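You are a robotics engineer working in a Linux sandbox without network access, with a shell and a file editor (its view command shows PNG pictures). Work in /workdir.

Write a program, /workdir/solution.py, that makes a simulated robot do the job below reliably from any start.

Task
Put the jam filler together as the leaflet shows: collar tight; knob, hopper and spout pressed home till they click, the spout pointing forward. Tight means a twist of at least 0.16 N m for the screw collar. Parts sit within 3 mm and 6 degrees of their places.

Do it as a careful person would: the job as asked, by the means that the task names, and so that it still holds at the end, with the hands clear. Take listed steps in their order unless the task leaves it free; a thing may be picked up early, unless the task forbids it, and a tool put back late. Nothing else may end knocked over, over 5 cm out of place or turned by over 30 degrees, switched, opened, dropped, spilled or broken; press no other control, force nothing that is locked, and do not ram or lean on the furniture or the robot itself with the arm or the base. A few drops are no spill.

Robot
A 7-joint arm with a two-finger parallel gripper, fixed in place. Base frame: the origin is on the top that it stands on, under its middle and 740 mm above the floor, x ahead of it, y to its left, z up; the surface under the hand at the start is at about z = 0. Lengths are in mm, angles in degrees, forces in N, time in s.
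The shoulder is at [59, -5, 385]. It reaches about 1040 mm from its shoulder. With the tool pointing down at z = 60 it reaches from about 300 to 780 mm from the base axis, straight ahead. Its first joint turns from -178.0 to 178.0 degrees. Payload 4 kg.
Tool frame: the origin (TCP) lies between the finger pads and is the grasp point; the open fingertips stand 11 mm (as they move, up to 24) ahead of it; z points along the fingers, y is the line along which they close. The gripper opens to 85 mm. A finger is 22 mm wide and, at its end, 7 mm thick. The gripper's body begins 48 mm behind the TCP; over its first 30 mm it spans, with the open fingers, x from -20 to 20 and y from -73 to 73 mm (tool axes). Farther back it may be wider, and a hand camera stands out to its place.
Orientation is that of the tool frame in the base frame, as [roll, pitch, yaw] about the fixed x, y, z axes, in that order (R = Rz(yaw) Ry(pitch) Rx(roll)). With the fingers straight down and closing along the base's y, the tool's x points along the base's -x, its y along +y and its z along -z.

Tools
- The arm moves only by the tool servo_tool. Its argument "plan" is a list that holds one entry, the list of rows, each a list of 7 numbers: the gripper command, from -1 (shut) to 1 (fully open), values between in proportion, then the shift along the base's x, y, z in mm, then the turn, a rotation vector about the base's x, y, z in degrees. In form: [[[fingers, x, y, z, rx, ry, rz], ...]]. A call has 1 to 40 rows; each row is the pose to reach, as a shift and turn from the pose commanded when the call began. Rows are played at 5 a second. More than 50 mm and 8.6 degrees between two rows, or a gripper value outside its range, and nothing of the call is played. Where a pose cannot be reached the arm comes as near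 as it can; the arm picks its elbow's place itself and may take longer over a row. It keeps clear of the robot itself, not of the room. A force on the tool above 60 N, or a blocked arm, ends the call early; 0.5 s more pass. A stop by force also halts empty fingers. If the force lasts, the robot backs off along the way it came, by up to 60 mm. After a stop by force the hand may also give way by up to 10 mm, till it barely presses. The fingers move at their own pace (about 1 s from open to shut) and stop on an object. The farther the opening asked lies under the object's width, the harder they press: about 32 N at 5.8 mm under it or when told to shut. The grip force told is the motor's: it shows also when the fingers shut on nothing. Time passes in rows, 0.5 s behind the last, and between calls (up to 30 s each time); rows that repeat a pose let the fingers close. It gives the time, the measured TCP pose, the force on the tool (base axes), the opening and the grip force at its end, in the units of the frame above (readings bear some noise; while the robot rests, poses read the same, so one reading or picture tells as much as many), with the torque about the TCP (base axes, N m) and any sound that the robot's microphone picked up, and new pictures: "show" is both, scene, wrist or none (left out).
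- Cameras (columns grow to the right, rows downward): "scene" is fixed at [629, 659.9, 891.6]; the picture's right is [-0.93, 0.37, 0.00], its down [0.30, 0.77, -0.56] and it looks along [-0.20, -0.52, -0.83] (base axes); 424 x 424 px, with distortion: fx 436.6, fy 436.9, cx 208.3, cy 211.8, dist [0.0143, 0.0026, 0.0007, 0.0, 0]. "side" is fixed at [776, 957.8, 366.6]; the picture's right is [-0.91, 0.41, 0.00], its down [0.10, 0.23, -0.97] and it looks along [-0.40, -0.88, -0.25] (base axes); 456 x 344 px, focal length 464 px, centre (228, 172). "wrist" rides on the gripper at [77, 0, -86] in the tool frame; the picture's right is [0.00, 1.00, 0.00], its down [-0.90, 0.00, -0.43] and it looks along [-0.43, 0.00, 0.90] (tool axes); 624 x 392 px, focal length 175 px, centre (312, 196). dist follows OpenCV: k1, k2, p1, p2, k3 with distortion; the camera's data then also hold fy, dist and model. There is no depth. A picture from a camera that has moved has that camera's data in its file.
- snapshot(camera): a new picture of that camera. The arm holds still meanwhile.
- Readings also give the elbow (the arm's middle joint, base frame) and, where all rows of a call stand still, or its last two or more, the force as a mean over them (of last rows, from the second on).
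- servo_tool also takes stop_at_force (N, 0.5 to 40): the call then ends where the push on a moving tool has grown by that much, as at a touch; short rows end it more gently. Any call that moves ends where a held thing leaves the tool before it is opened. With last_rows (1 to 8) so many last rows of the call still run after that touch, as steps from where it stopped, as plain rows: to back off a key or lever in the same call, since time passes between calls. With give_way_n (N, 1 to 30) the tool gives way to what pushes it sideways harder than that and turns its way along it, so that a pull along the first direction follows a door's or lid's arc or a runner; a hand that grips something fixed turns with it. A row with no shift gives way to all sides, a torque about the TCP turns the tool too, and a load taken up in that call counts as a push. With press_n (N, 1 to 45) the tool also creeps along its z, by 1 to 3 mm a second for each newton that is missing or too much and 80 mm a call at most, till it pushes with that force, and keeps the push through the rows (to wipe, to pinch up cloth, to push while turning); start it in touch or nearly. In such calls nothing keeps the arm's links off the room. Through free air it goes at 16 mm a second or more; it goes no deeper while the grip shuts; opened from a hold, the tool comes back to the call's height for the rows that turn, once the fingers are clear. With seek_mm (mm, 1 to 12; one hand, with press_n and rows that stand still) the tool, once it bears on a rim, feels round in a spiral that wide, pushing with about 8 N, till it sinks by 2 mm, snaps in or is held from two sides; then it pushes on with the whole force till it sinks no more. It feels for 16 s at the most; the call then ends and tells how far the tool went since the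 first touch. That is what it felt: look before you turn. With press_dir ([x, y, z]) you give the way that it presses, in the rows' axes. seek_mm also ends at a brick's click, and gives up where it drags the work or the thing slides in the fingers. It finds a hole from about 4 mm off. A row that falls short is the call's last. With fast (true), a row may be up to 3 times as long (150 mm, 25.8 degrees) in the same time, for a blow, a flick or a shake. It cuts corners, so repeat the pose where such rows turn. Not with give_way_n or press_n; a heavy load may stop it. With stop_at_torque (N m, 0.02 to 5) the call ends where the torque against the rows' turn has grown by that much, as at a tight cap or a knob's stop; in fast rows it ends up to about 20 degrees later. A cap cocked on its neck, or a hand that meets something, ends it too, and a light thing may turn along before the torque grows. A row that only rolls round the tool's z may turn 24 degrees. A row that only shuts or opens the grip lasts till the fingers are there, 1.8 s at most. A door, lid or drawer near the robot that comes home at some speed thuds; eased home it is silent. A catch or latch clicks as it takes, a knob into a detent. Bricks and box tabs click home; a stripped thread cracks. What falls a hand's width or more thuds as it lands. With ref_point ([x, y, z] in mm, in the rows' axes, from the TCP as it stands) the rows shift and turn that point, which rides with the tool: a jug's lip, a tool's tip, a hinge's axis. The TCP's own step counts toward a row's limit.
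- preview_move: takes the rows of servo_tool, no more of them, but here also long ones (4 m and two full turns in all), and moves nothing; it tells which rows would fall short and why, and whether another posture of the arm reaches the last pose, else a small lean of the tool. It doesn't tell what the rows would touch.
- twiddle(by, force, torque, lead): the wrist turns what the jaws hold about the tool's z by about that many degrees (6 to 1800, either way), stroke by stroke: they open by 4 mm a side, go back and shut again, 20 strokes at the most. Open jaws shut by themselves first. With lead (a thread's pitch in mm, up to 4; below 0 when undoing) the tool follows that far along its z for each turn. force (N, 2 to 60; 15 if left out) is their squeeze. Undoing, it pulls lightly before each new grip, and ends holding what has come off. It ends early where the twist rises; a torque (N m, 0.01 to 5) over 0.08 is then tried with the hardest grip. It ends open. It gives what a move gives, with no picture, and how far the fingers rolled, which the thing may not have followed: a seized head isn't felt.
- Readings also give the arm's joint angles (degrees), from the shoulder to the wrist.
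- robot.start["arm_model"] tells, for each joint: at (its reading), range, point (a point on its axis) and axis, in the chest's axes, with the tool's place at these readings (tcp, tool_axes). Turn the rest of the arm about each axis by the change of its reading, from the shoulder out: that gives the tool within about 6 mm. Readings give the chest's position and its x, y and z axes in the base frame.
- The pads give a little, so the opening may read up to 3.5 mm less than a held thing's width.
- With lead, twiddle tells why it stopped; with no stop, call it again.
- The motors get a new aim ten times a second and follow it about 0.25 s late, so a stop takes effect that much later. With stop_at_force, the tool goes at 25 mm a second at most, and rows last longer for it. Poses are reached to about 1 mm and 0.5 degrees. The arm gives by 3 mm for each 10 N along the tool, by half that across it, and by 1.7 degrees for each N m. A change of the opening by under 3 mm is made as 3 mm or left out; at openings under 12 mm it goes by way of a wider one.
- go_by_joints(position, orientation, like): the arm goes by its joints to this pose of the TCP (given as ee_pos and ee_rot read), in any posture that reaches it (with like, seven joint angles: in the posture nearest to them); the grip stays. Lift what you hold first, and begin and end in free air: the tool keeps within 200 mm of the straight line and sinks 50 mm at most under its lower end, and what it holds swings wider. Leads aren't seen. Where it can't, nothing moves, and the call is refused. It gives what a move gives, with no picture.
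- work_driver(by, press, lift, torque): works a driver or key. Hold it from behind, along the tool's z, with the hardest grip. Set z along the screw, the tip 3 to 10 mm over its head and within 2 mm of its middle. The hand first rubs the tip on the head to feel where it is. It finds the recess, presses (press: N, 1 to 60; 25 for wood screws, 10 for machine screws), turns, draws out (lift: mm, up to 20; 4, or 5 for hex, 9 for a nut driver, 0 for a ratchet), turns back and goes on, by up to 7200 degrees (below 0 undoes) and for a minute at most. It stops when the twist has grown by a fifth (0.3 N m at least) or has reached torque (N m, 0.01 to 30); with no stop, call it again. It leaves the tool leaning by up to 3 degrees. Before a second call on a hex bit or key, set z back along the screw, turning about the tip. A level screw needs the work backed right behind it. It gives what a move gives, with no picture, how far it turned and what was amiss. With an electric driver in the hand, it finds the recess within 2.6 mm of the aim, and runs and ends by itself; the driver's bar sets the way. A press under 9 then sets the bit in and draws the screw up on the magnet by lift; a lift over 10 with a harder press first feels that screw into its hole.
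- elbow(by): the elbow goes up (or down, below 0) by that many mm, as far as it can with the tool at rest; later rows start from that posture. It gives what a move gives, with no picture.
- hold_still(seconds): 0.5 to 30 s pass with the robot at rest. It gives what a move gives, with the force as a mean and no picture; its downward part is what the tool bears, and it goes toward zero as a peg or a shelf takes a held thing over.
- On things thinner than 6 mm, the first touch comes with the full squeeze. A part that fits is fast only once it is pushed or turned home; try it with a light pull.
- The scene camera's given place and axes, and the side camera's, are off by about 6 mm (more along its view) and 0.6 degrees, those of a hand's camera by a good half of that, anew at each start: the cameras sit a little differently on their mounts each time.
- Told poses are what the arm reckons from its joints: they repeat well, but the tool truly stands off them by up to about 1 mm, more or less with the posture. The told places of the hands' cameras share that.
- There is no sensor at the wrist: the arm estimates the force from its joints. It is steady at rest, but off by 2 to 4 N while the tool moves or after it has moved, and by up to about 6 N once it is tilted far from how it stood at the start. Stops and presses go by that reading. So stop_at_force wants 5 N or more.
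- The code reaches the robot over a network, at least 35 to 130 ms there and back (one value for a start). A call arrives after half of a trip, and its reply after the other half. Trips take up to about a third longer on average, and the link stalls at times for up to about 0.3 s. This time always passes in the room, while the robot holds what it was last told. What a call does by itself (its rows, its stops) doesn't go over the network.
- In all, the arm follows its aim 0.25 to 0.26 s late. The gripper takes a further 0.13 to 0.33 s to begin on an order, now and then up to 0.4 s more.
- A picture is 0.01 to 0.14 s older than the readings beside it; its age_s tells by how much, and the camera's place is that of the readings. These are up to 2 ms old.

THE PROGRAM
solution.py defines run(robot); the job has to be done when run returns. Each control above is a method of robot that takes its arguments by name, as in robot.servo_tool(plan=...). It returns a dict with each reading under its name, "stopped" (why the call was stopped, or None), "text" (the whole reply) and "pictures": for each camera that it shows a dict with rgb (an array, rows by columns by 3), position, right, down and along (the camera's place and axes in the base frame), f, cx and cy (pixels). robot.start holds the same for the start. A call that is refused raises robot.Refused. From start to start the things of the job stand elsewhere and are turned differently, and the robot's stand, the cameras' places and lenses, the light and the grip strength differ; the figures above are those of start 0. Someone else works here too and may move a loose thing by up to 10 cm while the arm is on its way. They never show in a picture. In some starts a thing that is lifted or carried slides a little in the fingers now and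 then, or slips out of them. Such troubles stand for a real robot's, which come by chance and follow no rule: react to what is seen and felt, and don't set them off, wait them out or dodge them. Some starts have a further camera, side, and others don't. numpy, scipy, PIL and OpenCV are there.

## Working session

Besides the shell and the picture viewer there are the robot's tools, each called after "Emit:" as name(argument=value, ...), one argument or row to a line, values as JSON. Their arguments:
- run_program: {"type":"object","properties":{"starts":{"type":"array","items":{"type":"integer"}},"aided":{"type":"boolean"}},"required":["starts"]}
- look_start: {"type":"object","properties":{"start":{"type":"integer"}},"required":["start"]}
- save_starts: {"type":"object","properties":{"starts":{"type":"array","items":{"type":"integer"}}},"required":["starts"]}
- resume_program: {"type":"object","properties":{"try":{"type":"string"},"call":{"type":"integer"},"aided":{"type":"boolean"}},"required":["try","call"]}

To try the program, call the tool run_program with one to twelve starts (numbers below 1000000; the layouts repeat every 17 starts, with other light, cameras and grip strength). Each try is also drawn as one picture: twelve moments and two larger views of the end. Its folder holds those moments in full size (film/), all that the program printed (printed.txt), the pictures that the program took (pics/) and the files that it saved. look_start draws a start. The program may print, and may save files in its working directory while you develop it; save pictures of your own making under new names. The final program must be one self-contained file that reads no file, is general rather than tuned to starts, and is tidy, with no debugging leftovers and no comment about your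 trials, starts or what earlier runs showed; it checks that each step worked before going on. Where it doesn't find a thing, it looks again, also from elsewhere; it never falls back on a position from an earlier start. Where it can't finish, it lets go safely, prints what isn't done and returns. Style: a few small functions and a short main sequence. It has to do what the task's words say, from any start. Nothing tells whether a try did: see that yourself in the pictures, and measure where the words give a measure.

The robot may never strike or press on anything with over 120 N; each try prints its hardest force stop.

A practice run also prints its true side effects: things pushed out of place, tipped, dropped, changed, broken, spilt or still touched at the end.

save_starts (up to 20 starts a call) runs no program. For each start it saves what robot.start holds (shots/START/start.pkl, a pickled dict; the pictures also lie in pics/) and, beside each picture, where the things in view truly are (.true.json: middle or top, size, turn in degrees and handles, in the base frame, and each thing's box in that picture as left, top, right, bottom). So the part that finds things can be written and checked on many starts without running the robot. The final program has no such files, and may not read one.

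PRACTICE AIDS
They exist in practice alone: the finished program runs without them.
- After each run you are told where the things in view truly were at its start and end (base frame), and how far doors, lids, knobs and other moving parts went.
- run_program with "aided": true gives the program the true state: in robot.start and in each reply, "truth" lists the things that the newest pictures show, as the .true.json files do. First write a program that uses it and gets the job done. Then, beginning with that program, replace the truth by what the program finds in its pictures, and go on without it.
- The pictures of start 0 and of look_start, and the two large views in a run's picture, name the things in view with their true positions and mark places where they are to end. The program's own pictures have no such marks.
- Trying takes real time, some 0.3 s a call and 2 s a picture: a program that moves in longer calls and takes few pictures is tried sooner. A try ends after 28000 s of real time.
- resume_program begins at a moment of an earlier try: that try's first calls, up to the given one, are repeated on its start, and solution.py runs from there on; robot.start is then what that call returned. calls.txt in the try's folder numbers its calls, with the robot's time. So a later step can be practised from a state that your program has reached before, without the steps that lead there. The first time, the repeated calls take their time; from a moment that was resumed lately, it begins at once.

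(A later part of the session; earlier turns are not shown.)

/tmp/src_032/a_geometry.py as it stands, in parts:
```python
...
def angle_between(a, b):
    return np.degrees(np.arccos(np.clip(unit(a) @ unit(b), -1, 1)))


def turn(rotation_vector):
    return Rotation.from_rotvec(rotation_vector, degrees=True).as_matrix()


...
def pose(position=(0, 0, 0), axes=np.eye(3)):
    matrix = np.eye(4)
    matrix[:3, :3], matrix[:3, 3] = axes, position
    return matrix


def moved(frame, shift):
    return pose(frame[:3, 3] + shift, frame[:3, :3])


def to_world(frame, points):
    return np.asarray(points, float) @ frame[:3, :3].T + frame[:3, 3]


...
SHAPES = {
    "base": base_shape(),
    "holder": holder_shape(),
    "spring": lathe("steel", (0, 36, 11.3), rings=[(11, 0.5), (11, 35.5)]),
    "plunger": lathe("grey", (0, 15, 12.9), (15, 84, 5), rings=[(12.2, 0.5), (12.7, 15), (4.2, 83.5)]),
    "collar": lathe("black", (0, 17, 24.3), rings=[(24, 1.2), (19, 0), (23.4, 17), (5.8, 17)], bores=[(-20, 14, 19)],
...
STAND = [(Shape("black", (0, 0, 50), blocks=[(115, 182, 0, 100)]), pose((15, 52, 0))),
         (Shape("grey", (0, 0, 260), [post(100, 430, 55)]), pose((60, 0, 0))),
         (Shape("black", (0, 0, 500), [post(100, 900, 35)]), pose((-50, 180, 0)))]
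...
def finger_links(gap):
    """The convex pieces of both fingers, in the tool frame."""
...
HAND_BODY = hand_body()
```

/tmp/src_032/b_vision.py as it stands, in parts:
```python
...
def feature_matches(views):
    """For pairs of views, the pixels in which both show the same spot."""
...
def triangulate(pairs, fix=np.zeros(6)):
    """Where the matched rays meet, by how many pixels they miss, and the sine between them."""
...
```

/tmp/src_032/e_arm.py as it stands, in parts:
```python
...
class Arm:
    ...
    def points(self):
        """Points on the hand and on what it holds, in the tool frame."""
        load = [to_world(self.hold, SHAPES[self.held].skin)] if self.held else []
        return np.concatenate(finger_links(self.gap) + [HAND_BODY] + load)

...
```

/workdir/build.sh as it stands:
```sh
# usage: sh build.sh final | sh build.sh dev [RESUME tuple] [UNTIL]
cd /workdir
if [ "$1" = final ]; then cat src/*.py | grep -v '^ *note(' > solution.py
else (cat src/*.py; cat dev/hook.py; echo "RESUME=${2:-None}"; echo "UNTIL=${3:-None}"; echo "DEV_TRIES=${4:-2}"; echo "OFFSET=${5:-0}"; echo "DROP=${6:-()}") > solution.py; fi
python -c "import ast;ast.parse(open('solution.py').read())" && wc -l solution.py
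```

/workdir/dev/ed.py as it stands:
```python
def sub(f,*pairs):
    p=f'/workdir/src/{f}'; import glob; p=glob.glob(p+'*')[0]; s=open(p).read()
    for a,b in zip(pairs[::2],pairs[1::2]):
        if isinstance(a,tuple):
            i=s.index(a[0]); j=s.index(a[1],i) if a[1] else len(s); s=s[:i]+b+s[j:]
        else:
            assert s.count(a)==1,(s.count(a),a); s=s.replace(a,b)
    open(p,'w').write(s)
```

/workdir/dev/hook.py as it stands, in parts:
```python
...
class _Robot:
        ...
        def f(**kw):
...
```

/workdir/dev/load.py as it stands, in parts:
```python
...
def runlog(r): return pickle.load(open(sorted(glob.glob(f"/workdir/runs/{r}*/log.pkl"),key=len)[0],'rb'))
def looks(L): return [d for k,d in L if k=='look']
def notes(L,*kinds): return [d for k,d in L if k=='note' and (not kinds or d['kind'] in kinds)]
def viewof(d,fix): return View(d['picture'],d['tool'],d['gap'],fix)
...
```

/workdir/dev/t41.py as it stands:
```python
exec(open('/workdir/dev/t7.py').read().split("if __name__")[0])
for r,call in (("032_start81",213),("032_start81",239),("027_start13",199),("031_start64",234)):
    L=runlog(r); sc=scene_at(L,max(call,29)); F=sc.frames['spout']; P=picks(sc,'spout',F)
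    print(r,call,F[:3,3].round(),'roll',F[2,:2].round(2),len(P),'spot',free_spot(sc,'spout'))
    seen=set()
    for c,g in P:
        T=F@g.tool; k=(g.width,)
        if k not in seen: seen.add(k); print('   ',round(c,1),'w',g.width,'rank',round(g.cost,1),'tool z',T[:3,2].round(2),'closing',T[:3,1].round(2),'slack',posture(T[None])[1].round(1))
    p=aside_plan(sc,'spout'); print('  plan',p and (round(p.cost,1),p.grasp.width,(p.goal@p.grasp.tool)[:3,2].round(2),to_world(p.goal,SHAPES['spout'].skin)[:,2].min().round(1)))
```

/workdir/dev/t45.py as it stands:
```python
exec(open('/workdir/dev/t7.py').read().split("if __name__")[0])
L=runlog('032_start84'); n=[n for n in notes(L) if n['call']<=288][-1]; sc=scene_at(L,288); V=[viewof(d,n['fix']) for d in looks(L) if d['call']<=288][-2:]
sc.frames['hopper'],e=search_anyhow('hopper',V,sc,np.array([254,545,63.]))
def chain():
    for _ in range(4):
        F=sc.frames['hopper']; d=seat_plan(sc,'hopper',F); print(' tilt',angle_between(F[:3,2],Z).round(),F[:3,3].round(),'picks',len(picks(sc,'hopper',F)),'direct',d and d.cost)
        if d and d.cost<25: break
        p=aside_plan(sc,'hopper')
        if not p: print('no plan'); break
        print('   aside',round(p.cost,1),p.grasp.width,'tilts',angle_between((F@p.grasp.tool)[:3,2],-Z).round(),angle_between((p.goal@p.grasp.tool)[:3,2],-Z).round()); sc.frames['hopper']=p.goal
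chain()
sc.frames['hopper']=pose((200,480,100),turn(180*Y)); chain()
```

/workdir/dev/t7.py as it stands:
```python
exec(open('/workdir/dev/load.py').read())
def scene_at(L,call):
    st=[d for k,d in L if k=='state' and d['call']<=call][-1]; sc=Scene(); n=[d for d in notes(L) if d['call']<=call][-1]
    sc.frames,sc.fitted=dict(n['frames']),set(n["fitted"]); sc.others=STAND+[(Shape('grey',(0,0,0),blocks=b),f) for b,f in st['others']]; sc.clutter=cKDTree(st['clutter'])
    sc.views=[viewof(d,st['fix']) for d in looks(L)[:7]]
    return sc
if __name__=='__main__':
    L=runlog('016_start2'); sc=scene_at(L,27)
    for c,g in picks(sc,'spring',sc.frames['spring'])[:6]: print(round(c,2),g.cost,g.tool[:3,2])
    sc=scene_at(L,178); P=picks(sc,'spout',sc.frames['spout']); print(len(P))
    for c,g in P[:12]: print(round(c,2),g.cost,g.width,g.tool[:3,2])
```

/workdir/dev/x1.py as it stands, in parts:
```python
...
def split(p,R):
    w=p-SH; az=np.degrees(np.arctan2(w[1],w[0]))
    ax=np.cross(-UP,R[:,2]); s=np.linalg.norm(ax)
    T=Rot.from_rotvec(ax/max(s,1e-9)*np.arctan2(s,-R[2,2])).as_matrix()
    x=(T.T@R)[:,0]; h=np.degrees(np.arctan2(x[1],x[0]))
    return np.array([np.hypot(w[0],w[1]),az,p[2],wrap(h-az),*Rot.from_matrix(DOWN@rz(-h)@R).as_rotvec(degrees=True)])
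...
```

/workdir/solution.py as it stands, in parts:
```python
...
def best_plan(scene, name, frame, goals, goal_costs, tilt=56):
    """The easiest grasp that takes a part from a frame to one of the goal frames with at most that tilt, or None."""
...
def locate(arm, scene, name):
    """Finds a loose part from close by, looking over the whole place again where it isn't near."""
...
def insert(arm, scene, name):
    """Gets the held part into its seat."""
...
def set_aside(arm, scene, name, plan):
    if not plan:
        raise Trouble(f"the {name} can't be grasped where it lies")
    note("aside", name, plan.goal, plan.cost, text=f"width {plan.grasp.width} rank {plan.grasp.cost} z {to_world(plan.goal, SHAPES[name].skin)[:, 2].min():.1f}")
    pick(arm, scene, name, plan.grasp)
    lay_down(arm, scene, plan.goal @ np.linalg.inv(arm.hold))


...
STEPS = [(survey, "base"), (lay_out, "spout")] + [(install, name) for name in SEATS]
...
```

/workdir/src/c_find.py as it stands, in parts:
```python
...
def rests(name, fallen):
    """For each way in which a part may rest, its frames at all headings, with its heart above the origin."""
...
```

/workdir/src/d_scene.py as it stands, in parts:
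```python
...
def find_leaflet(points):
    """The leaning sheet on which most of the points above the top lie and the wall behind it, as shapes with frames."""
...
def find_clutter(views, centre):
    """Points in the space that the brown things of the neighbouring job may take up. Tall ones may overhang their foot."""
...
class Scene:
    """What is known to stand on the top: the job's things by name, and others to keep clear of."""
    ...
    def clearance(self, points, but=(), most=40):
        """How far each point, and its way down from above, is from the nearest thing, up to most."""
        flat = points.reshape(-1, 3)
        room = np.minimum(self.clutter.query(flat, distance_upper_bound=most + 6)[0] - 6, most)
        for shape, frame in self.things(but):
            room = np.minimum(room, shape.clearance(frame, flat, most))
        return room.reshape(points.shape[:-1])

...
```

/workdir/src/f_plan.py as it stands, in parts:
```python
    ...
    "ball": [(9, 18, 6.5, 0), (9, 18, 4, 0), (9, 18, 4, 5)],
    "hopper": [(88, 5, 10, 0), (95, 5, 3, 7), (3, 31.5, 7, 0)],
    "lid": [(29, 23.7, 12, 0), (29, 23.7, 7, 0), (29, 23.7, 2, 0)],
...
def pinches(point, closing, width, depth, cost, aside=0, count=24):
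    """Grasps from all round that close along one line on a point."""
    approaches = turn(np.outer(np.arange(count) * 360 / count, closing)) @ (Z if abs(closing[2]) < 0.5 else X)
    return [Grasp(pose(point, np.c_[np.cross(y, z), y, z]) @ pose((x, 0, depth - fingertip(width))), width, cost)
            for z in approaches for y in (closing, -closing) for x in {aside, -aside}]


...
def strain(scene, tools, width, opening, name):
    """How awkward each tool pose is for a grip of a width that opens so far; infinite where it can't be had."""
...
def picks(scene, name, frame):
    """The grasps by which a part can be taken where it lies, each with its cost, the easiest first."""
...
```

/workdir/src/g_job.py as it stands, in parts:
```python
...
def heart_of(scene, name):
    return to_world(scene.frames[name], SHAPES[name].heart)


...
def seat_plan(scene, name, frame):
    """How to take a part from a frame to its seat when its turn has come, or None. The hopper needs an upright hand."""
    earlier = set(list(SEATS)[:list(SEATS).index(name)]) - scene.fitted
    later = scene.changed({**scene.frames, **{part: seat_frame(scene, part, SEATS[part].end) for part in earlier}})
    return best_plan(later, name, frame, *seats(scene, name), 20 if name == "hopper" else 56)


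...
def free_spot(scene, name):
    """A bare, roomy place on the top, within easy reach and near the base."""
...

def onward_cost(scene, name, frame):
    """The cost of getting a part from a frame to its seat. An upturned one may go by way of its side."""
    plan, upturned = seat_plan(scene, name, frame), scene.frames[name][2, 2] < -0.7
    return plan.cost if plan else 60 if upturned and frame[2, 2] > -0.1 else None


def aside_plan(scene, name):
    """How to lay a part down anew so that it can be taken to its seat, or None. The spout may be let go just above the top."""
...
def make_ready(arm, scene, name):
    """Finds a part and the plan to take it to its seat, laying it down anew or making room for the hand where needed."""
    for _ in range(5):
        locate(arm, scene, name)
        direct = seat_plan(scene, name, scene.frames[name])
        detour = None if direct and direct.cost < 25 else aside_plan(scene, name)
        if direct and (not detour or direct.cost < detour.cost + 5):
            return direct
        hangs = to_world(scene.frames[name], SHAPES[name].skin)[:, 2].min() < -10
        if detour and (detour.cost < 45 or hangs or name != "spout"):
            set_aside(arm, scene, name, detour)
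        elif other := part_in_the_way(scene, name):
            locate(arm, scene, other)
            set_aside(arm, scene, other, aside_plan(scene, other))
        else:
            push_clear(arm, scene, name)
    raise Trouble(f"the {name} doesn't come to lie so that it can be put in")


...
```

```bash
cd /workdir; cat > dev/t46.py <<'E'
exec(open('/workdir/dev/t7.py').read().split("if __name__")[0])
L=runlog('032_start81'); sc=scene_at(L,213); F=sc.frames['spout']; P=picks(sc,'spout',F); sh=SHAPES['spout']
print(F.round(2), 'fitted', sc.fitted); print({k:v[:3,3].round() for k,v in sc.frames.items()})
for c,g in P[:60:3]:
    T=F@g.tool; print('   ',round(c,1),'w',g.width,'rank',round(g.cost,1),'tool z',T[:3,2].round(2),'closing',T[:3,1].round(2),'local z',g.tool[:3,2].round(2),'at',g.tool[:3,3].round())
print(len(P))
spot=free_spot(sc,'spout')
for i,way in enumerate(rests('spout',True)):
    print('way',i,way[0][2,:3].round(2),[ (lambda p: p and round(p.cost))(seat_plan(sc,'spout',moved(f,spot))) for f in way[::2]])
E
python dev/t46.py; grep -n "spout" runs/032_start81/trace.txt | head -40
```

```text
[[ -0.87  -0.47   0.16 376.81]
 [  0.14   0.08   0.99 704.72]
 [ -0.48   0.88  -0.    10.36]
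 [  0.     0.     0.     1.  ]] fitted {'knob', 'plunger', 'spring', 'collar'}
{'base': array([316., 482.,   0.]), 'holder': array([316., 655.,   0.]), 'hopper': array([ 87., 542.,   0.]), 'lid': array([158., 409.,   0.]), 'collar': array([317., 458.,  93.]), 'knob': array([317., 458., 152.]), 'ball': array([136., 656.,   0.]), 'plunger': array([318., 458.,  81.]), 'spout': array([377., 705.,  10.]), 'spring': array([317., 457.,  45.])}
    6.4 w 14 rank 2.5 tool z [ 0.02  0.26 -0.97] closing [ 0.99 -0.16 -0.03] local z [ 0.48 -0.84  0.26] at [-9. 15. -2.]
    6.9 w 23 rank 1.4 tool z [ 0.02  0.26 -0.97] closing [ 0.99 -0.16 -0.03] local z [ 0.48 -0.84  0.26] at [-9. 15. 20.]
    7.9 w 23 rank 4.0 tool z [ 0.12  0.24 -0.96] closing [ 0.98 -0.16  0.08] local z [ 0.39 -0.88  0.26] at [-8. 17. 20.]
    8.0 w 14 rank 3.2 tool z [ 0.06  0.5  -0.87] closing [ 0.99 -0.16 -0.03] local z [ 0.43 -0.75  0.5 ] at [-9. 15. -7.]
    8.5 w 14 rank 4.0 tool z [ 0.06  0.5  -0.87] closing [ 0.99 -0.16 -0.03] local z [ 0.43 -0.75  0.5 ] at [-9. 16. -8.]
    8.8 w 23 rank 5.2 tool z [ 0.12  0.24 -0.96] closing [ 0.98 -0.16  0.08] local z [ 0.39 -0.88  0.26] at [-8. 17. 17.]
    9.0 w 23 rank 5.4 tool z [ 0.06  0.5  -0.87] closing [ 0.99 -0.16 -0.03] local z [ 0.43 -0.75  0.5 ] at [-9. 16. 14.]
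    9.4 w 23 rank 5.8 tool z [-0.06  0.4  -0.92] closing [ 0.98 -0.16 -0.13] local z [ 0.54 -0.75  0.38] at [-11.  16.  17.]
    9.7 w 23 rank 5.2 tool z [ 0.08  0.6  -0.79] closing [ 0.99 -0.16 -0.03] local z [ 0.4  -0.69  0.61] at [-8. 14. 12.]
    10.0 w 14 rank 5.0 tool z [ 0.02  0.26 -0.97] closing [ 0.99 -0.16 -0.03] local z [ 0.48 -0.84  0.26] at [-10.  18.  -6.]
    10.1 w 23 rank 5.8 tool z [ 0.02  0.26 -0.97] closing [ 0.99 -0.16 -0.03] local z [ 0.48 -0.84  0.26] at [-9. 16. 15.]
    11.0 w 23 rank 7.4 tool z [ 0.12  0.24 -0.96] closing [ 0.98 -0.16  0.08] local z [ 0.39 -0.88  0.26] at [-8. 19. 17.]
    11.3 w 23 rank 7.8 tool z [-0.06  0.4  -0.92] closing [ 0.98 -0.16 -0.13] local z [ 0.54 -0.75  0.38] at [-11.  16.  14.]
    11.9 w 23 rank 7.6 tool z [ 0.16  0.59 -0.79] closing [ 0.98 -0.16  0.08] local z [ 0.32 -0.72  0.61] at [-7. 16. 11.]
41
way 0 [-0.99  0.12  0.  ] [None, None, None, None, 22, 22, 22, None, None, None, None, None, None, None, None]
way 1 [0.99 0.12 0.  ] [None, None, None, 29, 16, 16, 15, 19, 23, None, None, None, None, None, None]
way 2 [-0.5   0.87  0.  ] [None, None, None, None, 27, 27, 27, None, None, None, None, None, None, None, None]
way 3 [0.5  0.87 0.  ] [None, None, None, None, None, None, None, 19, 22, None, None, None, None, None, None]
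10: 15 262s survey spout 0.12 err [ 5.7 -0.9  1.6] tilt 90/90 yaw 2.8 
13:--- 23 lay_out spout
14: 29 388s close spout 0.10 err [ 2.7 -2.2 -0.2] tilt 90/90 yaw -0.3 
15: 29 411s wider spout 0.10 err [ 2.7 -2.2 -0.2] tilt 90/90 yaw -0.3 
77:--- 183 install spout
78:189 997s close spout 0.08 err [ 1.9 -2.1 -0.3] tilt 91/90 yaw 2.2 
79:189 1003s wider spout 0.08 err [ 1.9 -2.1 -0.3] tilt 91/90 yaw 2.2 
83:213 1144s close spout 0.09 err [ 1.1 -1.8 -0.6] tilt 90/90 yaw -0.3 
84:213 1161s wider spout 0.09 err [ 1.1 -1.8 -0.6] tilt 90/90 yaw -0.3 
85:213 1192s push spout -48.16  [-65.   6.   0.] (3, 30, 0, 60, 15)
86:226 1245s close spout 0.15 err [ 0.2 -0.6 -0.9] tilt 90/90 yaw 0.3 
87:226 1265s push spout -51.86  [65. -6.  0.] (15, 30, 0, 60, 15)
88:239 1312s close spout 0.13 err [ 1.6 -1.6 -0.4] tilt 90/90 yaw -0.8 
89:spout: the spout can't be got at where it lies
90:247 1367s close spout 0.13 err [ 2.1 -1.9 -0.4] tilt 90/90 yaw -0.5 
91:spout: the spout can't be got at where it lies
92:255 1419s close spout 0.14 err [ 2.  -1.9 -0.2] tilt 91/90 yaw -0.2 
93:spout: the spout can't be got at where it lies
94:263 1476s close spout 0.13 err [ 1.9 -1.6 -0.4] tilt 91/90 yaw -0.4 
95:spout: the spout can't be got at where it lies
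96:271 1534s close spout 0.13 err [ 2.  -1.7 -0.4] tilt 91/90 yaw -0.4 
97:spout: the spout can't be got at where it lies
98:279 1583s close spout 0.13 err [ 2.6 -1.8 -0. ] tilt 91/90 yaw 0.1 
99:spout: the spout can't be got at where it lies
100:287 1627s close spout 0.13 err [ 2.1 -1.7 -0.3] tilt 91/90 yaw -0.5 
101:spout: the spout can't be got at where it lies
102:295 1669s close spout 0.13 err [ 1.7 -1.7 -0.5] tilt 90/90 yaw -0.9 
103:spout: the spout can't be got at where it lies
104:303 1711s close spout 0.12 err [ 1.9 -1.6 -0.5] tilt 90/90 yaw -0.6 
105:spout: the spout can't be got at where it lies
106:311 1759s close spout 0.13 err [ 1.9 -1.8 -0.4] tilt 91/90 yaw -0.6 
107:spout: the spout can't be got at where it lies
108:Not done: install spout, install ball, install hopper, install lid
```

```bash
cd /workdir; cat >> dev/t46.py <<'E'
print('spot',spot)
for spin in (0,12,24,36,48,53):
  for rise in (0,8,16,24,28,36,44,52):
    best=[]
    goals=np.array([moved(moved(f,spot)@pose(axes=turn(s*spin*Z)),rise*Z) for way in rests('spout',True)[:2] for f in way[::2] for s in (-1,1)])
    ok=np.array([to_world(g,sh.skin)[:,2].min()>-1.5 for g in goals]); 
    if not ok.any(): continue
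    idx=ok.nonzero()[0]; C=np.array([strain(sc,goals[ok]@g.tool,g.width,g.width+8,'spout') for c,g in P])
    print(spin,rise,'ok',ok.sum(),'feasible goals',[(int(i//30),int(i%30//2),int(C[:,k].min())) for k,i in enumerate(idx) if C[:,k].min()<np.inf])
E
python dev/t46.py | tail -40
```

```text
12 0 ok 30 feasible goals []
12 8 ok 30 feasible goals []
12 16 ok 60 feasible goals [(0, 0, 4), (0, 1, 4), (0, 2, 4), (0, 3, 9), (0, 13, 6), (0, 14, 4)]
12 24 ok 60 feasible goals [(0, 0, 4), (0, 1, 4), (0, 2, 4), (0, 3, 8), (0, 13, 5), (0, 14, 4)]
12 28 ok 60 feasible goals [(0, 0, 4), (0, 1, 4), (0, 2, 4), (0, 3, 8), (0, 13, 5), (0, 14, 4)]
12 36 ok 60 feasible goals [(0, 0, 4), (0, 1, 4), (0, 2, 4), (0, 3, 8), (0, 13, 5), (0, 14, 4)]
12 44 ok 60 feasible goals [(0, 0, 4), (0, 1, 4), (0, 2, 4), (0, 3, 9), (0, 13, 5), (0, 14, 4)]
12 52 ok 60 feasible goals [(0, 0, 4), (0, 1, 4), (0, 2, 4), (0, 13, 4), (0, 14, 4)]
24 0 ok 30 feasible goals []
24 8 ok 30 feasible goals []
24 16 ok 30 feasible goals []
24 24 ok 60 feasible goals [(0, 0, 3), (0, 1, 3), (0, 2, 4), (0, 3, 6), (0, 12, 4), (0, 13, 3), (0, 14, 3)]
24 28 ok 60 feasible goals [(0, 0, 3), (0, 1, 3), (0, 2, 4), (0, 3, 6), (0, 11, 9), (0, 12, 4), (0, 13, 3), (0, 14, 3)]
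24 36 ok 60 feasible goals [(0, 0, 3), (0, 1, 3), (0, 2, 4), (0, 3, 6), (0, 11, 5), (0, 12, 4), (0, 13, 3), (0, 14, 3)]
24 44 ok 60 feasible goals [(0, 0, 3), (0, 1, 3), (0, 2, 4), (0, 3, 6), (0, 10, 17), (0, 11, 4), (0, 12, 3), (0, 13, 3), (0, 14, 3)]
24 52 ok 60 feasible goals [(0, 0, 3), (0, 1, 3), (0, 2, 4), (0, 3, 6), (0, 4, 24), (0, 10, 10), (0, 11, 4), (0, 12, 3), (0, 13, 3), (0, 14, 3)]
36 0 ok 30 feasible goals []
36 8 ok 30 feasible goals []
36 16 ok 30 feasible goals []
36 24 ok 30 feasible goals []
36 28 ok 30 feasible goals []
36 36 ok 60 feasible goals [(0, 0, 3), (0, 1, 3), (0, 2, 3), (0, 3, 4), (0, 4, 8), (0, 5, 8), (0, 10, 6), (0, 11, 3), (0, 12, 3), (0, 13, 3), (0, 14, 3)]
36 44 ok 60 feasible goals [(0, 0, 3), (0, 1, 3), (0, 2, 3), (0, 3, 4), (0, 4, 6), (0, 5, 6), (0, 10, 5), (0, 11, 3), (0, 12, 3), (0, 13, 3), (0, 14, 3)]
36 52 ok 60 feasible goals [(0, 0, 3), (0, 1, 3), (0, 2, 3), (0, 3, 4), (0, 4, 4), (0, 5, 4), (0, 10, 5), (0, 11, 3), (0, 12, 3), (0, 13, 3), (0, 14, 3)]
48 0 ok 30 feasible goals []
48 8 ok 30 feasible goals []
48 16 ok 30 feasible goals []
48 24 ok 30 feasible goals []
48 28 ok 30 feasible goals []
48 36 ok 30 feasible goals []
48 44 ok 60 feasible goals [(0, 0, 2), (0, 1, 3), (0, 2, 3), (0, 3, 4), (0, 4, 4), (0, 5, 14), (0, 11, 3), (0, 12, 3), (0, 13, 2), (0, 14, 2)]
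48 52 ok 60 feasible goals [(0, 0, 2), (0, 1, 3), (0, 2, 3), (0, 3, 3), (0, 4, 3), (0, 5, 8), (0, 11, 3), (0, 12, 3), (0, 13, 2), (0, 14, 2)]
53 0 ok 30 feasible goals []
53 8 ok 30 feasible goals []
53 16 ok 30 feasible goals []
53 24 ok 30 feasible goals []
53 28 ok 30 feasible goals []
53 36 ok 30 feasible goals []
53 44 ok 30 feasible goals []
53 52 ok 60 feasible goals [(0, 0, 2), (0, 1, 3), (0, 2, 3), (0, 3, 3), (0, 4, 3), (0, 5, 3), (0, 6, 6), (0, 11, 5), (0, 12, 3), (0, 13, 2), (0, 14, 2), (1, 8, 6)]
```

```bash
cd /workdir; python - <<'E'
exec(open('/workdir/dev/ed.py').read())
sub('g_','''def onward_cost(scene, name, frame):
    """The cost of getting a part from a frame to its seat. An upturned one may go by way of its side."""
    plan, upturned = seat_plan(scene, name, frame), scene.frames[name][2, 2] < -0.7
    return plan.cost if plan else 60 if upturned and frame[2, 2] > -0.1 else None
''','''def lies_badly(scene, name):
    """Whether a part is upturned or hangs over the top's edge."""
    return scene.frames[name][2, 2] < -0.7 or to_world(scene.frames[name], SHAPES[name].skin)[:, 2].min() < -10


def onward_cost(scene, name, frame):
    """The cost of getting a part from a frame to its seat. One that lies badly may be laid on its side anyhow first."""
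    plan = seat_plan(scene, name, frame)
    return plan.cost if plan else 60 if lies_badly(scene, name) and frame[2, 2] > -0.1 else None
''',
'''        hangs = to_world(scene.frames[name], SHAPES[name].skin)[:, 2].min() < -10
        if detour and (detour.cost < 45 or hangs or name != "spout"):''','''        if detour and (detour.cost < 45 or lies_badly(scene, name) or name != "spout"):''')
E
python dev/t41.py
cat > dev/t47.py <<'E'
exec(open('/workdir/dev/t7.py').read().split("if __name__")[0])
L=runlog('032_start84'); sc=scene_at(L,288); sh=SHAPES['hopper']
sc.frames['hopper']=F=pose((200,480,100),turn(180*Y)); P=picks(sc,'hopper',F); spot=free_spot(sc,'hopper'); print(spot,{k:v[:3,3].round() for k,v in sc.frames.items()})
seen=set()
for c,g in P:
    k=tuple(g.tool[2].round(2))
    if k not in seen: seen.add(k); print(round(c,1),g.width,'tilt',angle_between((F@g.tool)[:3,2],-Z).round(),g.tool[2].round(2))
for i,way in enumerate(rests('hopper',True)):
    fr=np.array([moved(f,spot) for f in way[::2]])
    print('way',i,way[0][2,:3].round(2),'onward',[onward_cost(sc,'hopper',f) and round(onward_cost(sc,'hopper',f)) for f in fr])
    goals=np.array([f@pose(axes=turn(s*Z)) for f in fr for s in range(0,360,15)])
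    seen=set()
    for c,g in P:
        k=tuple(g.tool[2].round(2))
        if k not in seen:
            seen.add(k); C=strain(sc,goals@g.tool,g.width,g.width+8,'hopper'); 
            if C.min()<np.inf: print('    ',k,g.width,C.min().round(1), 'n',(C<np.inf).sum())
E
python dev/t47.py
```

```text
032_start81 213 [377. 705.  10.] roll [-0.48  0.88] 41 spot [426.34 212.19   0.32]
    6.4 w 14 rank 2.5 tool z [ 0.02  0.26 -0.97] closing [ 0.99 -0.16 -0.03] slack [12.]
    6.5 w 23 rank 3.2 tool z [ 0.04  0.38 -0.92] closing [ 0.99 -0.16 -0.03] slack [20.5]
  plan (np.float64(77.1), 14, array([ 0.55, -0.6 , -0.58]), np.float64(12.3))
032_start81 239 [364. 719.  10.] roll [-0.46  0.89] 39 spot [426.34 212.19   0.32]
    5.9 w 14 rank 2.5 tool z [ 0.1   0.24 -0.97] closing [ 0.84 -0.54 -0.05] slack [11.6]
    6.5 w 23 rank 3.2 tool z [ 0.17  0.34 -0.92] closing [ 0.84 -0.54 -0.05] slack [20.4]
  plan (np.float64(60.4), 23, array([ 0.35,  0.3 , -0.89]), np.float64(-0.6))
027_start13 199 [376. 704.  10.] roll [-0.46  0.89] 27 spot [425.51 211.47   0.05]
    8.8 w 14 rank 4.0 tool z [-0.    0.26 -0.97] closing [ 0.99 -0.16 -0.05] slack [11.6]
    10.7 w 23 rank 5.8 tool z [-0.08  0.4  -0.91] closing [ 0.98 -0.16 -0.15] slack [14.5]
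  plan (np.float64(45.6), 23, array([ 0.39,  0.67, -0.63]), np.float64(12.1))
031_start64 234 [375. 708.  10.] roll [-1.   -0.07] 39 spot [424.02 325.55   0.09]
    6.5 w 23 rank 3.2 tool z [ 0.12  0.38 -0.92] closing [ 0.99 -0.15  0.07] slack [25.6]
    7.0 w 14 rank 3.2 tool z [ 0.1   0.26 -0.96] closing [ 0.99 -0.15  0.07] slack [17.6]
  plan (np.float64(32.7), 14, array([-0.14,  0.25, -0.96]), np.float64(0.1))
[113.65 442.9    0.79] {'base': array([344., 553.,   1.]), 'holder': array([338., 753.,   0.]), 'hopper': array([200., 480., 100.]), 'lid': array([205., 578.,   0.]), 'collar': array([342., 528.,  93.]), 'knob': array([342., 528., 153.]), 'ball': array([347., 610.,  27.]), 'plunger': array([344., 529.,  82.]), 'spout': array([342., 479.,  45.]), 'spring': array([342., 532.,  46.])}
2.4 31.5 tilt 0.0 [  0.     0.     1.   -13.44]
3.4 31.5 tilt 15.0 [  0.26   0.     0.97 -12.88]
3.5 31.5 tilt 15.0 [ -0.26   0.     0.97 -12.88]
4.4 31.5 tilt 30.0 [  0.5    0.     0.87 -11.24]
4.8 31.5 tilt 30.0 [ -0.5    0.     0.87 -11.24]
way 0 [0. 0. 1.] onward [3]
way 1 [-0.  0. -1.] onward [None]
     (np.float64(0.0), np.float64(0.0), np.float64(1.0), np.float64(-13.44)) 31.5 1.5 n 18
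     (np.float64(0.26), np.float64(0.0), np.float64(0.97), np.float64(-12.88)) 31.5 2.4 n 22
     (np.float64(-0.26), np.float64(0.0), np.float64(0.97), np.float64(-12.88)) 31.5 2.6 n 16
     (np.float64(0.5), np.float64(0.0), np.float64(0.87), np.float64(-11.24)) 31.5 3.4 n 18
     (np.float64(-0.5), np.float64(0.0), np.float64(0.87), np.float64(-11.24)) 31.5 4.1 n 6
way 2 [-1.  0.  0.] onward [60, 60, 60, 60, 60, 60, 60, 60, 60, 60, 60, 60, 60, 60, 60]
way 3 [-0.87  0.    0.48] onward [60, 60, 60, 60, 60, 60, 60, 60, 60, 60, 60, 60, 60, 60, 60]
```

```bash
cd /workdir; cat > dev/t48.py <<'E'
exec(open('/workdir/dev/t7.py').read().split("if __name__")[0])
L=runlog('032_start84'); sc=scene_at(L,288); sh=SHAPES['hopper']
sc.frames['hopper']=F=pose((200,480,100),turn(180*Y))
for h,d in ((3,7),(3,3),(3,0),(6,2),(8,2)):
    out=[]
    for g in pinches(h*Z,Y,31.5,d,0)[::2]:
        T=F@g.tool; t=angle_between(T[:3,2],-Z)
        if t<70 and g.tool[2,0]>=0:
            hand=np.concatenate(finger_links(45.5)+finger_links(38.5)[::5]+[HAND_BODY]); c=sh.clearance(F,to_world(T,hand),5)
            out.append((int(round(t)),c.min().round(1),hand[c.argmin()].round()))
    print(h,d,out)
E
python dev/t48.py
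```

```text
3 7 [(0, np.float64(3.6), array([ 0., 19., 23.])), (60, np.float64(0.3), array([11., 19., 23.])), (45, np.float64(0.8), array([11., 19., 23.])), (30, np.float64(2.1), array([11., 19., 23.])), (15, np.float64(3.6), array([ 0., 19., 15.]))]
3 3 [(0, np.float64(3.6), array([ 0., 19., 23.])), (60, np.float64(2.3), array([11., 19., 23.])), (45, np.float64(3.6), array([11., 19., 23.])), (30, np.float64(3.6), array([ 0., 19., 23.])), (15, np.float64(3.6), array([ 0., 19., 23.]))]
3 0 [(0, np.float64(3.6), array([ 0., 19., 23.])), (60, np.float64(3.6), array([ 0., 19., 23.])), (45, np.float64(3.6), array([ 0., 19., 23.])), (30, np.float64(3.6), array([ 0., 19., 23.])), (15, np.float64(3.6), array([ 0., 19., 23.]))]
6 2 [(0, np.float64(3.6), array([ 0., 19., 23.])), (60, np.float64(-0.2), array([11., 19., 23.])), (45, np.float64(1.3), array([11., 19., 23.])), (30, np.float64(3.4), array([11., 19., 23.])), (15, np.float64(3.6), array([ 0., 19., 23.]))]
8 2 [(0, np.float64(3.6), array([ 0., 19., 23.])), (60, np.float64(-1.0), array([11., 19., 23.])), (45, np.float64(-0.3), array([11., 19., 23.])), (30, np.float64(1.5), array([11., 19., 23.])), (15, np.float64(3.6), array([ 0., 19., 23.]))]
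```

```bash
cd /workdir; python - <<'E'
exec(open('/workdir/dev/ed.py').read())
sub('f_','(95, 5, 3, 7), (3, 31.5, 7, 0)]','(95, 5, 3, 7), (3, 31.5, 7, 0), (3, 31.5, 3, 0)]')
E
python dev/t45.py
```

```text
 tilt 157.0 [269. 531. 109.] picks 93 direct None
   aside 69.4 31.5 tilts 22.0 52.0
 tilt 90.0 [154. 414.  45.] picks 25 direct None
   aside 16.6 5 tilts 45.0 45.0
 tilt 0.0 [114. 443.   1.] picks 78 direct 2.9597519927749962
 tilt 180.0 [200. 480. 100.] picks 190 direct None
   aside 70.8 31.5 tilts 45.0 47.0
 tilt 90.0 [163. 433.  45.] picks 29 direct None
   aside 18.1 5 tilts 52.0 45.0
 tilt 0.0 [114. 443.   1.] picks 78 direct 2.9597519927749976
```

```bash
cd /workdir; cat > dev/flip.py <<'E'

def _flip(arm,scene,name):
    for tilt in (90,180):
        locate(arm,scene,name); spot=free_spot(scene,name)
        way=[w for w in rests(name,True) if abs(angle_between(w[0][:3,2],Z)-tilt)<1][0]
        goals=np.array([moved(f,spot)@pose(axes=turn(s*Z)) for f in way[::2] for s in range(0,360,15)])
        set_aside(arm,scene,name,best_plan(scene,name,scene.frames[name],goals,np.zeros(len(goals))))
    print('FLIPPED')
STEPS.insert(1,(_flip,'hopper'))
E
sh build.sh dev None "('hopper',)" 4; cat dev/flip.py >> solution.py
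```

```text
1720 solution.py
```

Emit:
run_program(
  starts=[101,106,107],
  aided=true,
)

```text
start 101: the program ran to its end; ended at 275 s after 121 calls; force stops 0; side effects: none; picture: runs/033_start101/film.png
truly, at the start (base frame, mm): jam filler base middle [344.0, 555.0, 53.0], turned -93.0 degrees; spring middle [440.0, 426.0, 18.0], turned -52.0 degrees; plunger middle [186.0, 474.0, 42.0], turned 86.0 degrees; valve ball middle [193.0, 680.0, 9.0], turned -146.0 degrees; hopper lid middle [206.0, 580.0, 17.0], turned 97.0 degrees; screw collar middle [242.0, 398.0, 9.0], turned 23.0 degrees; red plunger knob middle [117.0, 682.0, 14.0], turned -10.0 degrees; spout middle [193.0, 811.0, 7.0], turned -65.0 degrees; jam hopper middle [413.0, 763.0, 60.0], turned 97.0 degrees
truly, at the end (base frame, mm): jam filler base middle [344.0, 555.0, 53.0], turned -93.0 degrees; spring middle [440.0, 426.0, 18.0], turned -52.0 degrees; plunger middle [186.0, 474.0, 42.0], turned 86.0 degrees; valve ball middle [193.0, 680.0, 9.0], turned -146.0 degrees; hopper lid middle [206.0, 580.0, 17.0], turned 97.0 degrees; screw collar middle [242.0, 398.0, 9.0], turned 23.0 degrees; red plunger knob middle [117.0, 682.0, 14.0], turned -10.0 degrees; spout middle [193.0, 811.0, 7.0], turned -65.0 degrees; jam hopper middle [104.0, 383.0, 44.0], turned -6.0 degrees; gingerbread chimney middle [330.0, 270.0, 20.0], turned -90.0 degrees; gingerbread roof middle [215.0, 234.0, 10.0], turned -90.0 degrees; gingerbread wall middle [322.0, 155.0, 40.0], turned -90.0 degrees; gingerbread wall middle [364.0, 155.0, 40.0], turned -90.0 degrees; door gable middle [406.0, 155.0, 62.0], turned -90.0 degrees; leaflet middle [587.0, 518.0, 133.0], turned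 -89.0 degrees; biscuit rack middle [385.0, 155.0, 10.0], turned -90.0 degrees
hopper: the hopper can't be grasped where it lies
hopper: the hopper can't be grasped where it lies
hopper: the hopper can't be grasped where it lies
hopper: the hopper can't be grasped where it lies
Not done: _flip hopper, install hopper

start 106: the program ran to its end; ended at 329 s after 138 calls; force stops 0; side effects: none; picture: runs/033_start106/film.png
truly, at the start (base frame, mm): jam filler base middle [576.0, 95.0, 53.0], turned -135.0 degrees; spring middle [413.0, 17.0, 18.0], turned -105.0 degrees; plunger middle [624.0, -8.0, 42.0], turned 25.0 degrees; valve ball middle [619.0, 377.0, 9.0], turned -75.0 degrees; hopper lid middle [491.0, 352.0, 17.0], turned 144.0 degrees; screw collar middle [472.0, 203.0, 9.0], turned 3.0 degrees; red plunger knob middle [378.0, 122.0, 14.0], turned -25.0 degrees; spout middle [589.0, 263.0, 7.0], turned 12.0 degrees; jam hopper middle [739.0, 187.0, 60.0], turned 45.0 degrees; parts holder middle [686.0, 240.0, 13.0], turned -135.0 degrees
truly, at the end (base frame, mm): jam filler base middle [576.0, 95.0, 53.0], turned -135.0 degrees; spring middle [413.0, 17.0, 18.0], turned -105.0 degrees; plunger middle [624.0, -8.0, 42.0], turned 25.0 degrees; valve ball middle [619.0, 377.0, 9.0], turned -75.0 degrees; hopper lid middle [491.0, 352.0, 17.0], turned 144.0 degrees; screw collar middle [472.0, 203.0, 9.0], turned 3.0 degrees; red plunger knob middle [378.0, 122.0, 14.0], turned -25.0 degrees; spout middle [589.0, 263.0, 7.0], turned 12.0 degrees; jam hopper middle [615.0, 134.0, 95.0], turned 3.0 degrees; parts holder middle [685.0, 242.0, 13.0], turned -135.0 degrees; leaflet middle [747.0, -75.0, 133.0],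 turned -136.0 degrees; gingerbread chimney middle [354.0, -113.0, 20.0], turned -135.0 degrees; gingerbread roof middle [247.0, -57.0, 10.0], turned -135.0 degrees
FLIPPED
The jam filler is put together.

start 107: the program ran to its end; ended at 263 s after 122 calls; force stops 0; side effects: none; picture: runs/033_start107/film.png
truly, at the start (base frame, mm): jam filler base middle [548.0, 106.0, 53.0], turned 44.0 degrees; spring middle [479.0, -49.0, 18.0], turned 23.0 degrees; plunger middle [392.0, 49.0, 42.0], turned 44.0 degrees; valve ball middle [545.0, 347.0, 9.0], turned -167.0 degrees; hopper lid middle [440.0, 273.0, 17.0], turned 112.0 degrees; screw collar middle [565.0, -49.0, 9.0], turned 122.0 degrees; red plunger knob middle [411.0, -144.0, 14.0], turned -27.0 degrees; spout middle [676.0, 44.0, 7.0], turned 44.0 degrees; jam hopper middle [761.0, 176.0, 60.0], turned 34.0 degrees; leaflet middle [720.0, -105.0, 133.0], turned -135.0 degrees; gingerbread chimney middle [354.0, -113.0, 20.0], turned -135.0 degrees; parts holder middle [719.0, 238.0, 13.0], turned -146.0 degrees; gingerbread roof middle [247.0, -57.0, 10.0], turned -135.0 degrees; door gable middle [326.0, -248.0, 62.0], turned -135.0 degrees; gingerbread wall middle [296.0, -219.0, 40.0], turned -135.0 degrees; gingerbread wall middle [267.0, -189.0, 40.0], turned -135.0 degrees
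truly, at the end (base frame, mm): jam filler base middle [548.0, 106.0, 53.0], turned 44.0 degrees; spring middle [479.0, -49.0, 18.0], turned 23.0 degrees; plunger middle [392.0, 49.0, 42.0], turned 44.0 degrees; valve ball middle [545.0, 347.0, 9.0], turned -167.0 degrees; hopper lid middle [440.0, 273.0, 17.0], turned 112.0 degrees; screw collar middle [565.0, -49.0, 9.0], turned 122.0 degrees; red plunger knob middle [411.0, -144.0, 14.0], turned -27.0 degrees; spout middle [676.0, 44.0, 7.0], turned 44.0 degrees; jam hopper middle [298.0, 307.0, 44.0], turned -30.0 degrees; parts holder middle [719.0, 238.0, 13.0], turned -146.0 degrees; gingerbread chimney middle [354.0, -113.0, 20.0], turned -135.0 degrees; gingerbread roof middle [247.0, -57.0, 10.0], turned -135.0 degrees; leaflet middle [720.0, -105.0, 133.0], turned -135.0 degrees
hopper: the hopper can't be grasped where it lies
hopper: the hopper can't be grasped where it lies
hopper: the hopper can't be grasped where it lies
hopper: the hopper can't be grasped where it lies
Not done: _flip hopper, install hopper
```

```bash
cd /workdir; sed -n '/_flip/,$p' runs/033_start106/trace.txt | cut -c1-170; cat > dev/t49.py <<'E'
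exec(open('/workdir/dev/t7.py').read().split("if __name__")[0])
for r in ('033_start101','033_start107'):
    L=runlog(r); n=notes(L,'close','wider')[-1]; sc=Scene(); sc.frames=dict(n['frames']); sc.frames['hopper']=n['frame']
    V=[viewof(d,n['fix']) for d in looks(L)[:11]]; sc.views=V[:7]; pairs=feature_matches(V); points,miss,sine=triangulate(pairs)
    sc.others=STAND+find_leaflet(points[(abs(miss)<1)&(sine>0.12)]); sc.clutter=cKDTree(find_clutter(V[:7],heart_of(sc,'base')))
    for _ in range(3):
        F=sc.frames['hopper']; d=seat_plan(sc,'hopper',F); print(r,' tilt',angle_between(F[:3,2],Z).round(),F[:3,3].round(),F[:3,2].round(2),'picks',len(picks(sc,'hopper',F)),'direct',d and d.cost)
        if d and d.cost<25: break
        p=aside_plan(sc,'hopper')
        if not p: print('no plan'); break
        print('   aside',round(p.cost,1),p.grasp.width,'tilts',angle_between((F@p.grasp.tool)[:3,2],-Z).round(),angle_between((p.goal@p.grasp.tool)[:3,2],-Z).round()); sc.frames['hopper']=p.goal
E
python dev/t49.py
```

```text
--- 23 _flip hopper
 27 128s close hopper 0.48 err [-1.1  1.4  0. ] tilt 0/0 
 27 131s aside hopper 9.05  width 5 rank 0.5 z 0.4
 30 139s hover hopper 0.45 err [-2.7  1.   0. ] tilt 0/0 d [-1.7 -0.4  0. ] 
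 46 179s close hopper 0.27 err [-1.7  1.   0.3] tilt 90/90 
 46 180s aside hopper 12.18  width 31.5 rank 1.5 z 0.3
 49 190s hover hopper 0.39 err [ 0.4 -0.3  0.3] tilt 90/90 d [ 2.1 -1.3  0. ] 
FLIPPED
--- 61 install hopper
 65 226s close hopper 0.26 err [-1.8  0.2  0. ] tilt 180/180 
 65 240s aside hopper 70.76  width 31.5 rank 1.5 z 0.3
 68 251s hover hopper 0.32 err [-2.5  1.2  0. ] tilt 180/180 d [-0.6  1.   0. ] 
 82 289s close hopper 0.27 err [-0.4  0.7 -0.7] tilt 90/90 
 82 301s aside hopper 12.77  width 5 rank 0.5 z 0.3
 85 314s hover hopper 0.33 err [-0.6  1.1 -0.7] tilt 90/90 d [-0.2  0.4  0. ] 
101 351s close hopper 0.41 err [-0.8 -0.   0. ] tilt 0/0 
101 353s plan hopper 2.93  tilt 0 width 5 rank 0.0
104 358s hover hopper 0.43 err [-1.3  0.1  0. ] tilt 0/0 d [-0.5  0.2  0. ] 
114 375s held hopper 0.33 err [-1.1  0.9 -0.5] tilt 1/1 d [-0.7  2.3 -1. ] 5.2
114 376s refit base 0.46 err [-0.9  0.6 -0.2] tilt 0/0 yaw -0.1 sight 0.63
116 379s held hopper 0.43 err [-1.7  0.6 -0.4] tilt 0/0 d [ 0.  -0.1  0.1] 5.2
116 380s refit base 0.49 err [-0.9  0.9 -0.2] tilt 0/0 yaw -0.1 sight 0.53
121 387s lower hopper -0.03  False [-0.2 -0. ] [0.5, -0.1, 3.2]
127 397s refit base 0.51 err [-1.1  0.8 -0.2] tilt 0/0 yaw -0.1 sight 0.93
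127 397s seated hopper 0.53 err [-0.4  1.4 -0.1] tilt 0/0 d [0.1 0.1 0.5] paint 0.95
130 403s refit base 0.50 err [-1.3  0.8 -0.1] tilt 0/0 yaw -0.1 sight 0.28
133      * ['heard: snap'] None [616.7, 135.5, 110.0] 0.0
133 410s push hopper 24.00  True [-6.8, -3.8, 23.0] [-1.7  1.6 -9.9]
138 420s refit base 0.48 err [-1.4  0.8 -0.1] tilt 0/0 yaw -0.1 sight 0.98
138 421s seated hopper 0.51 err [-1.2  1.2 -0.5] tilt 0/0 d [-0.5 -0.1 -0.9] paint 0.95
The jam filler is put together.
033_start101  tilt 90.0 [109. 433.  44.] [-0.1 -1.   0. ] picks 11 direct None
no plan
033_start107  tilt 90.0 [321. 350.  44.] [-0.49 -0.87  0.  ] picks 13 direct None
no plan
```

```bash
cd /workdir; grep -H -E "^ *[0-9]+ +[0-9]+s (aside|push spout -|push [a-z]+ -)" runs/02[5-9]*/trace.txt runs/03[0-2]*/trace.txt | sed 's#runs/##; s#/trace.txt##' | awk '{k=$1; if (c[k]++<5) print}' | cut -c1-120
```

```text
025_start0:180 733s aside spout 22.44  width 14 rank 2.5 z 0.2
025_start10:299 980s aside hopper 12.10  width 5 rank 0.5 z 0.5
025_start14:193 773s aside spout 23.68  width 14 rank 3.25 z 0.7
025_start16:216 825s aside spout 31.91  width 8 rank 8.0 z 0.6
025_start2: 27 312s aside spring 14.53  width 22.7 rank 0.0 z 0.3
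025_start8:280 876s aside hopper 12.23  width 5 rank 0.5 z 0.1
027_start0:180 721s aside spout 21.67  width 14 rank 2.5 z 0.4
027_start13:178 730s aside hopper 5.97  width 5 rank 0.0 z 0.1
027_start13:199 816s aside spout 41.69  width 23 rank 3.2000000000000006 z -0.8
027_start16:323 902s aside hopper 12.42  width 5 rank 0.5 z 0.4
027_start18:167 549s aside plunger 15.63  width 10 rank 0.5 z -0.0
027_start18:408 1094s aside hopper 12.36  width 5 rank 0.5 z 0.2
027_start20:176 708s aside spout 40.51  width 14 rank 3.25 z 0.5
027_start20:186 761s aside spout 38.83  width 14 rank 2.5 z 4.5
027_start20:196 824s aside spout 40.90  width 14 rank 2.5 z 4.5
027_start20:206 874s aside spout 40.94  width 14 rank 2.5 z 4.5
027_start20:216 920s aside spout 42.31  width 14 rank 2.5 z 4.5
027_start20:226 963s aside spout 39.56  width 14 rank 2.5 z 4.5
027_start20:254 1086s aside spout 37.74  width 14 rank 2.5 z 4.5
027_start20:264 1136s aside spout 37.72  width 14 rank 2.5 z 4.5
027_start20:274 1186s aside spout 38.53  width 14 rank 4.0 z 4.5
027_start22:185 729s aside spout 27.51  width 23 rank 1.1999999999999997 z 0.1
028_start13:188 894s aside hopper 5.97  width 5 rank 0.0 z 0.3
028_start13:209 981s aside spout 34.39  width 23 rank 1.4000000000000004 z 4.3
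028_start18:277 931s aside hopper 12.46  width 5 rank 0.5 z -0.1
028_start20: 29 370s aside spout 31.28  width 14 rank 3.25 z 0.2
028_start24:258 919s aside hopper 12.91  width 5 rank 0.5 z 0.7
028_start26: 29 361s aside spout 26.07  width 14 rank 4.0 z 0.2
028_start26:270 975s aside hopper 12.33  width 5 rank 0.5 z 0.7
028_start29: 29 368s aside spout 29.10  width 58 rank 7.0 z 0.0
028_start29: 46 449s aside spout 27.40  width 23 rank 3.6000000000000005 z 0.0
028_start29: 65 536s aside spout 24.31  width 14 rank 3.25 z 0.0
028_start29:311 1173s aside hopper 13.26  width 5 rank 0.5 z 0.1
029_start19:126 424s aside collar 21.51  width 48.8 rank 1.0 z -0.2
029_start23: 54 329s aside spring 17.74  width 22.7 rank 0.0 z -0.0
029_start23:759 1915s aside hopper 11.64  width 5 rank 0.5 z 0.2
029_start25:393 1042s aside hopper 12.40  width 5 rank 0.5 z -0.4
030_start17: 29 623s aside spout 22.53  width 14 rank 2.5 z 0.0
030_start20: 29 584s aside spout 33.97  width 14 rank 5.0 z 0.2
030_start27:207 1240s aside spout 19.22  width 23 rank 1.1999999999999997 z 0.4
030_start27:344 1669s aside hopper 12.67  width 5 rank 0.5 z 0.6
030_start27:366 1785s aside hopper 10.95  width 5 rank 0.5 z 0.6
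030_start31: 29 565s aside spout 29.97  width 23 rank 3.4 z 0.1
030_start32: 29 608s aside spout 21.95  width 23 rank 1.4000000000000004 z -0.0
030_start32:353 1480s aside hopper 12.65  width 5 rank 0.5 z 0.4
030_start33:282 1290s aside hopper 12.44  width 5 rank 0.5 z 0.6
030_start39: 29 634s aside spout 26.84  width 14 rank 2.5 z 0.1
030_start46: 29 526s aside spout 24.85  width 14 rank 4.0 z 0.0
030_start46:218 1237s push spout -46.56  [-75.  28.   0.] (2, 45, 0, 90, 15)
030_start46:231 1337s aside spout 31.07  width 58 rank 7.0 z 0.3
030_start46:332 1630s aside hopper 13.20  width 5 rank 0.5 z 0.4
031_start52:290 1874s aside hopper 12.39  width 5 rank 0.5 z 0.9
031_start55: 29 1083s aside spout 21.09  width 23 rank 3.4 z 0.4
031_start58:252 1948s aside hopper 12.90  width 5 rank 0.5 z 0.5
031_start59:283 1840s aside hopper 12.46  width 5 rank 0.5 z 0.8
031_start60: 29 1022s aside spout 28.85  width 14 rank 4.0 z 0.1
031_start60:283 2096s aside hopper 12.36  width 5 rank 0.5 z 0.4
031_start64:215 1873s aside hopper 6.06  width 5 rank 0.0 z 0.1
031_start64:234 2013s aside spout 32.67  width 14 rank 3.25 z 0.1
031_start65: 29 1006s aside spout 28.05  width 23 rank 3.4 z 0.3
031_start68:209 1859s aside spout 22.53  width 14 rank 3.25 z 0.4
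031_start71: 29 1018s aside spout 33.28  width 14 rank 3.25 z 0.3
031_start71:214 1870s aside spout 21.84  width 23 rank 1.1999999999999997 z 0.8
032_start69:295 1219s aside hopper 12.43  width 5 rank 0.5 z 0.5
032_start73: 29 484s aside spout 27.31  width 23 rank 0.7999999999999998 z 0.1
032_start78:272 1148s aside hopper 12.36  width 5 rank 0.5 z 0.5
032_start80:191 986s push spout -46.95  [-89.  33.   0.] (2, 60, 0, 90, 15)
032_start80:204 1072s aside spout 25.67  width 14 rank 4.0 z 0.5
032_start80:297 1331s aside hopper 13.21  width 5 rank 0.5 z 0.6
032_start81:193 1080s aside hopper 6.02  width 5 rank 0.0 z 0.3
032_start81:213 1192s push spout -48.16  [-65.   6.   0.] (3, 30, 0, 60, 15)
032_start81:226 1265s push spout -51.86  [65. -6.  0.] (15, 30, 0, 60, 15)
032_start83: 29 519s aside spout 22.33  width 23 rank 1.4000000000000004 z 0.1
032_start83:308 1271s aside hopper 12.53  width 5 rank 0.5 z 0.4
032_start84:270 1085s aside hopper 12.43  width 5 rank 0.5 z 0.8
032_start88: 29 485s aside spout 33.88  width 14 rank 5.0 z 0.2
032_start94: 29 475s aside spout 26.75  width 14 rank 4.0 z 0.1
032_start94:280 1202s aside hopper 12.42  width 5 rank 0.5 z 0.2
```

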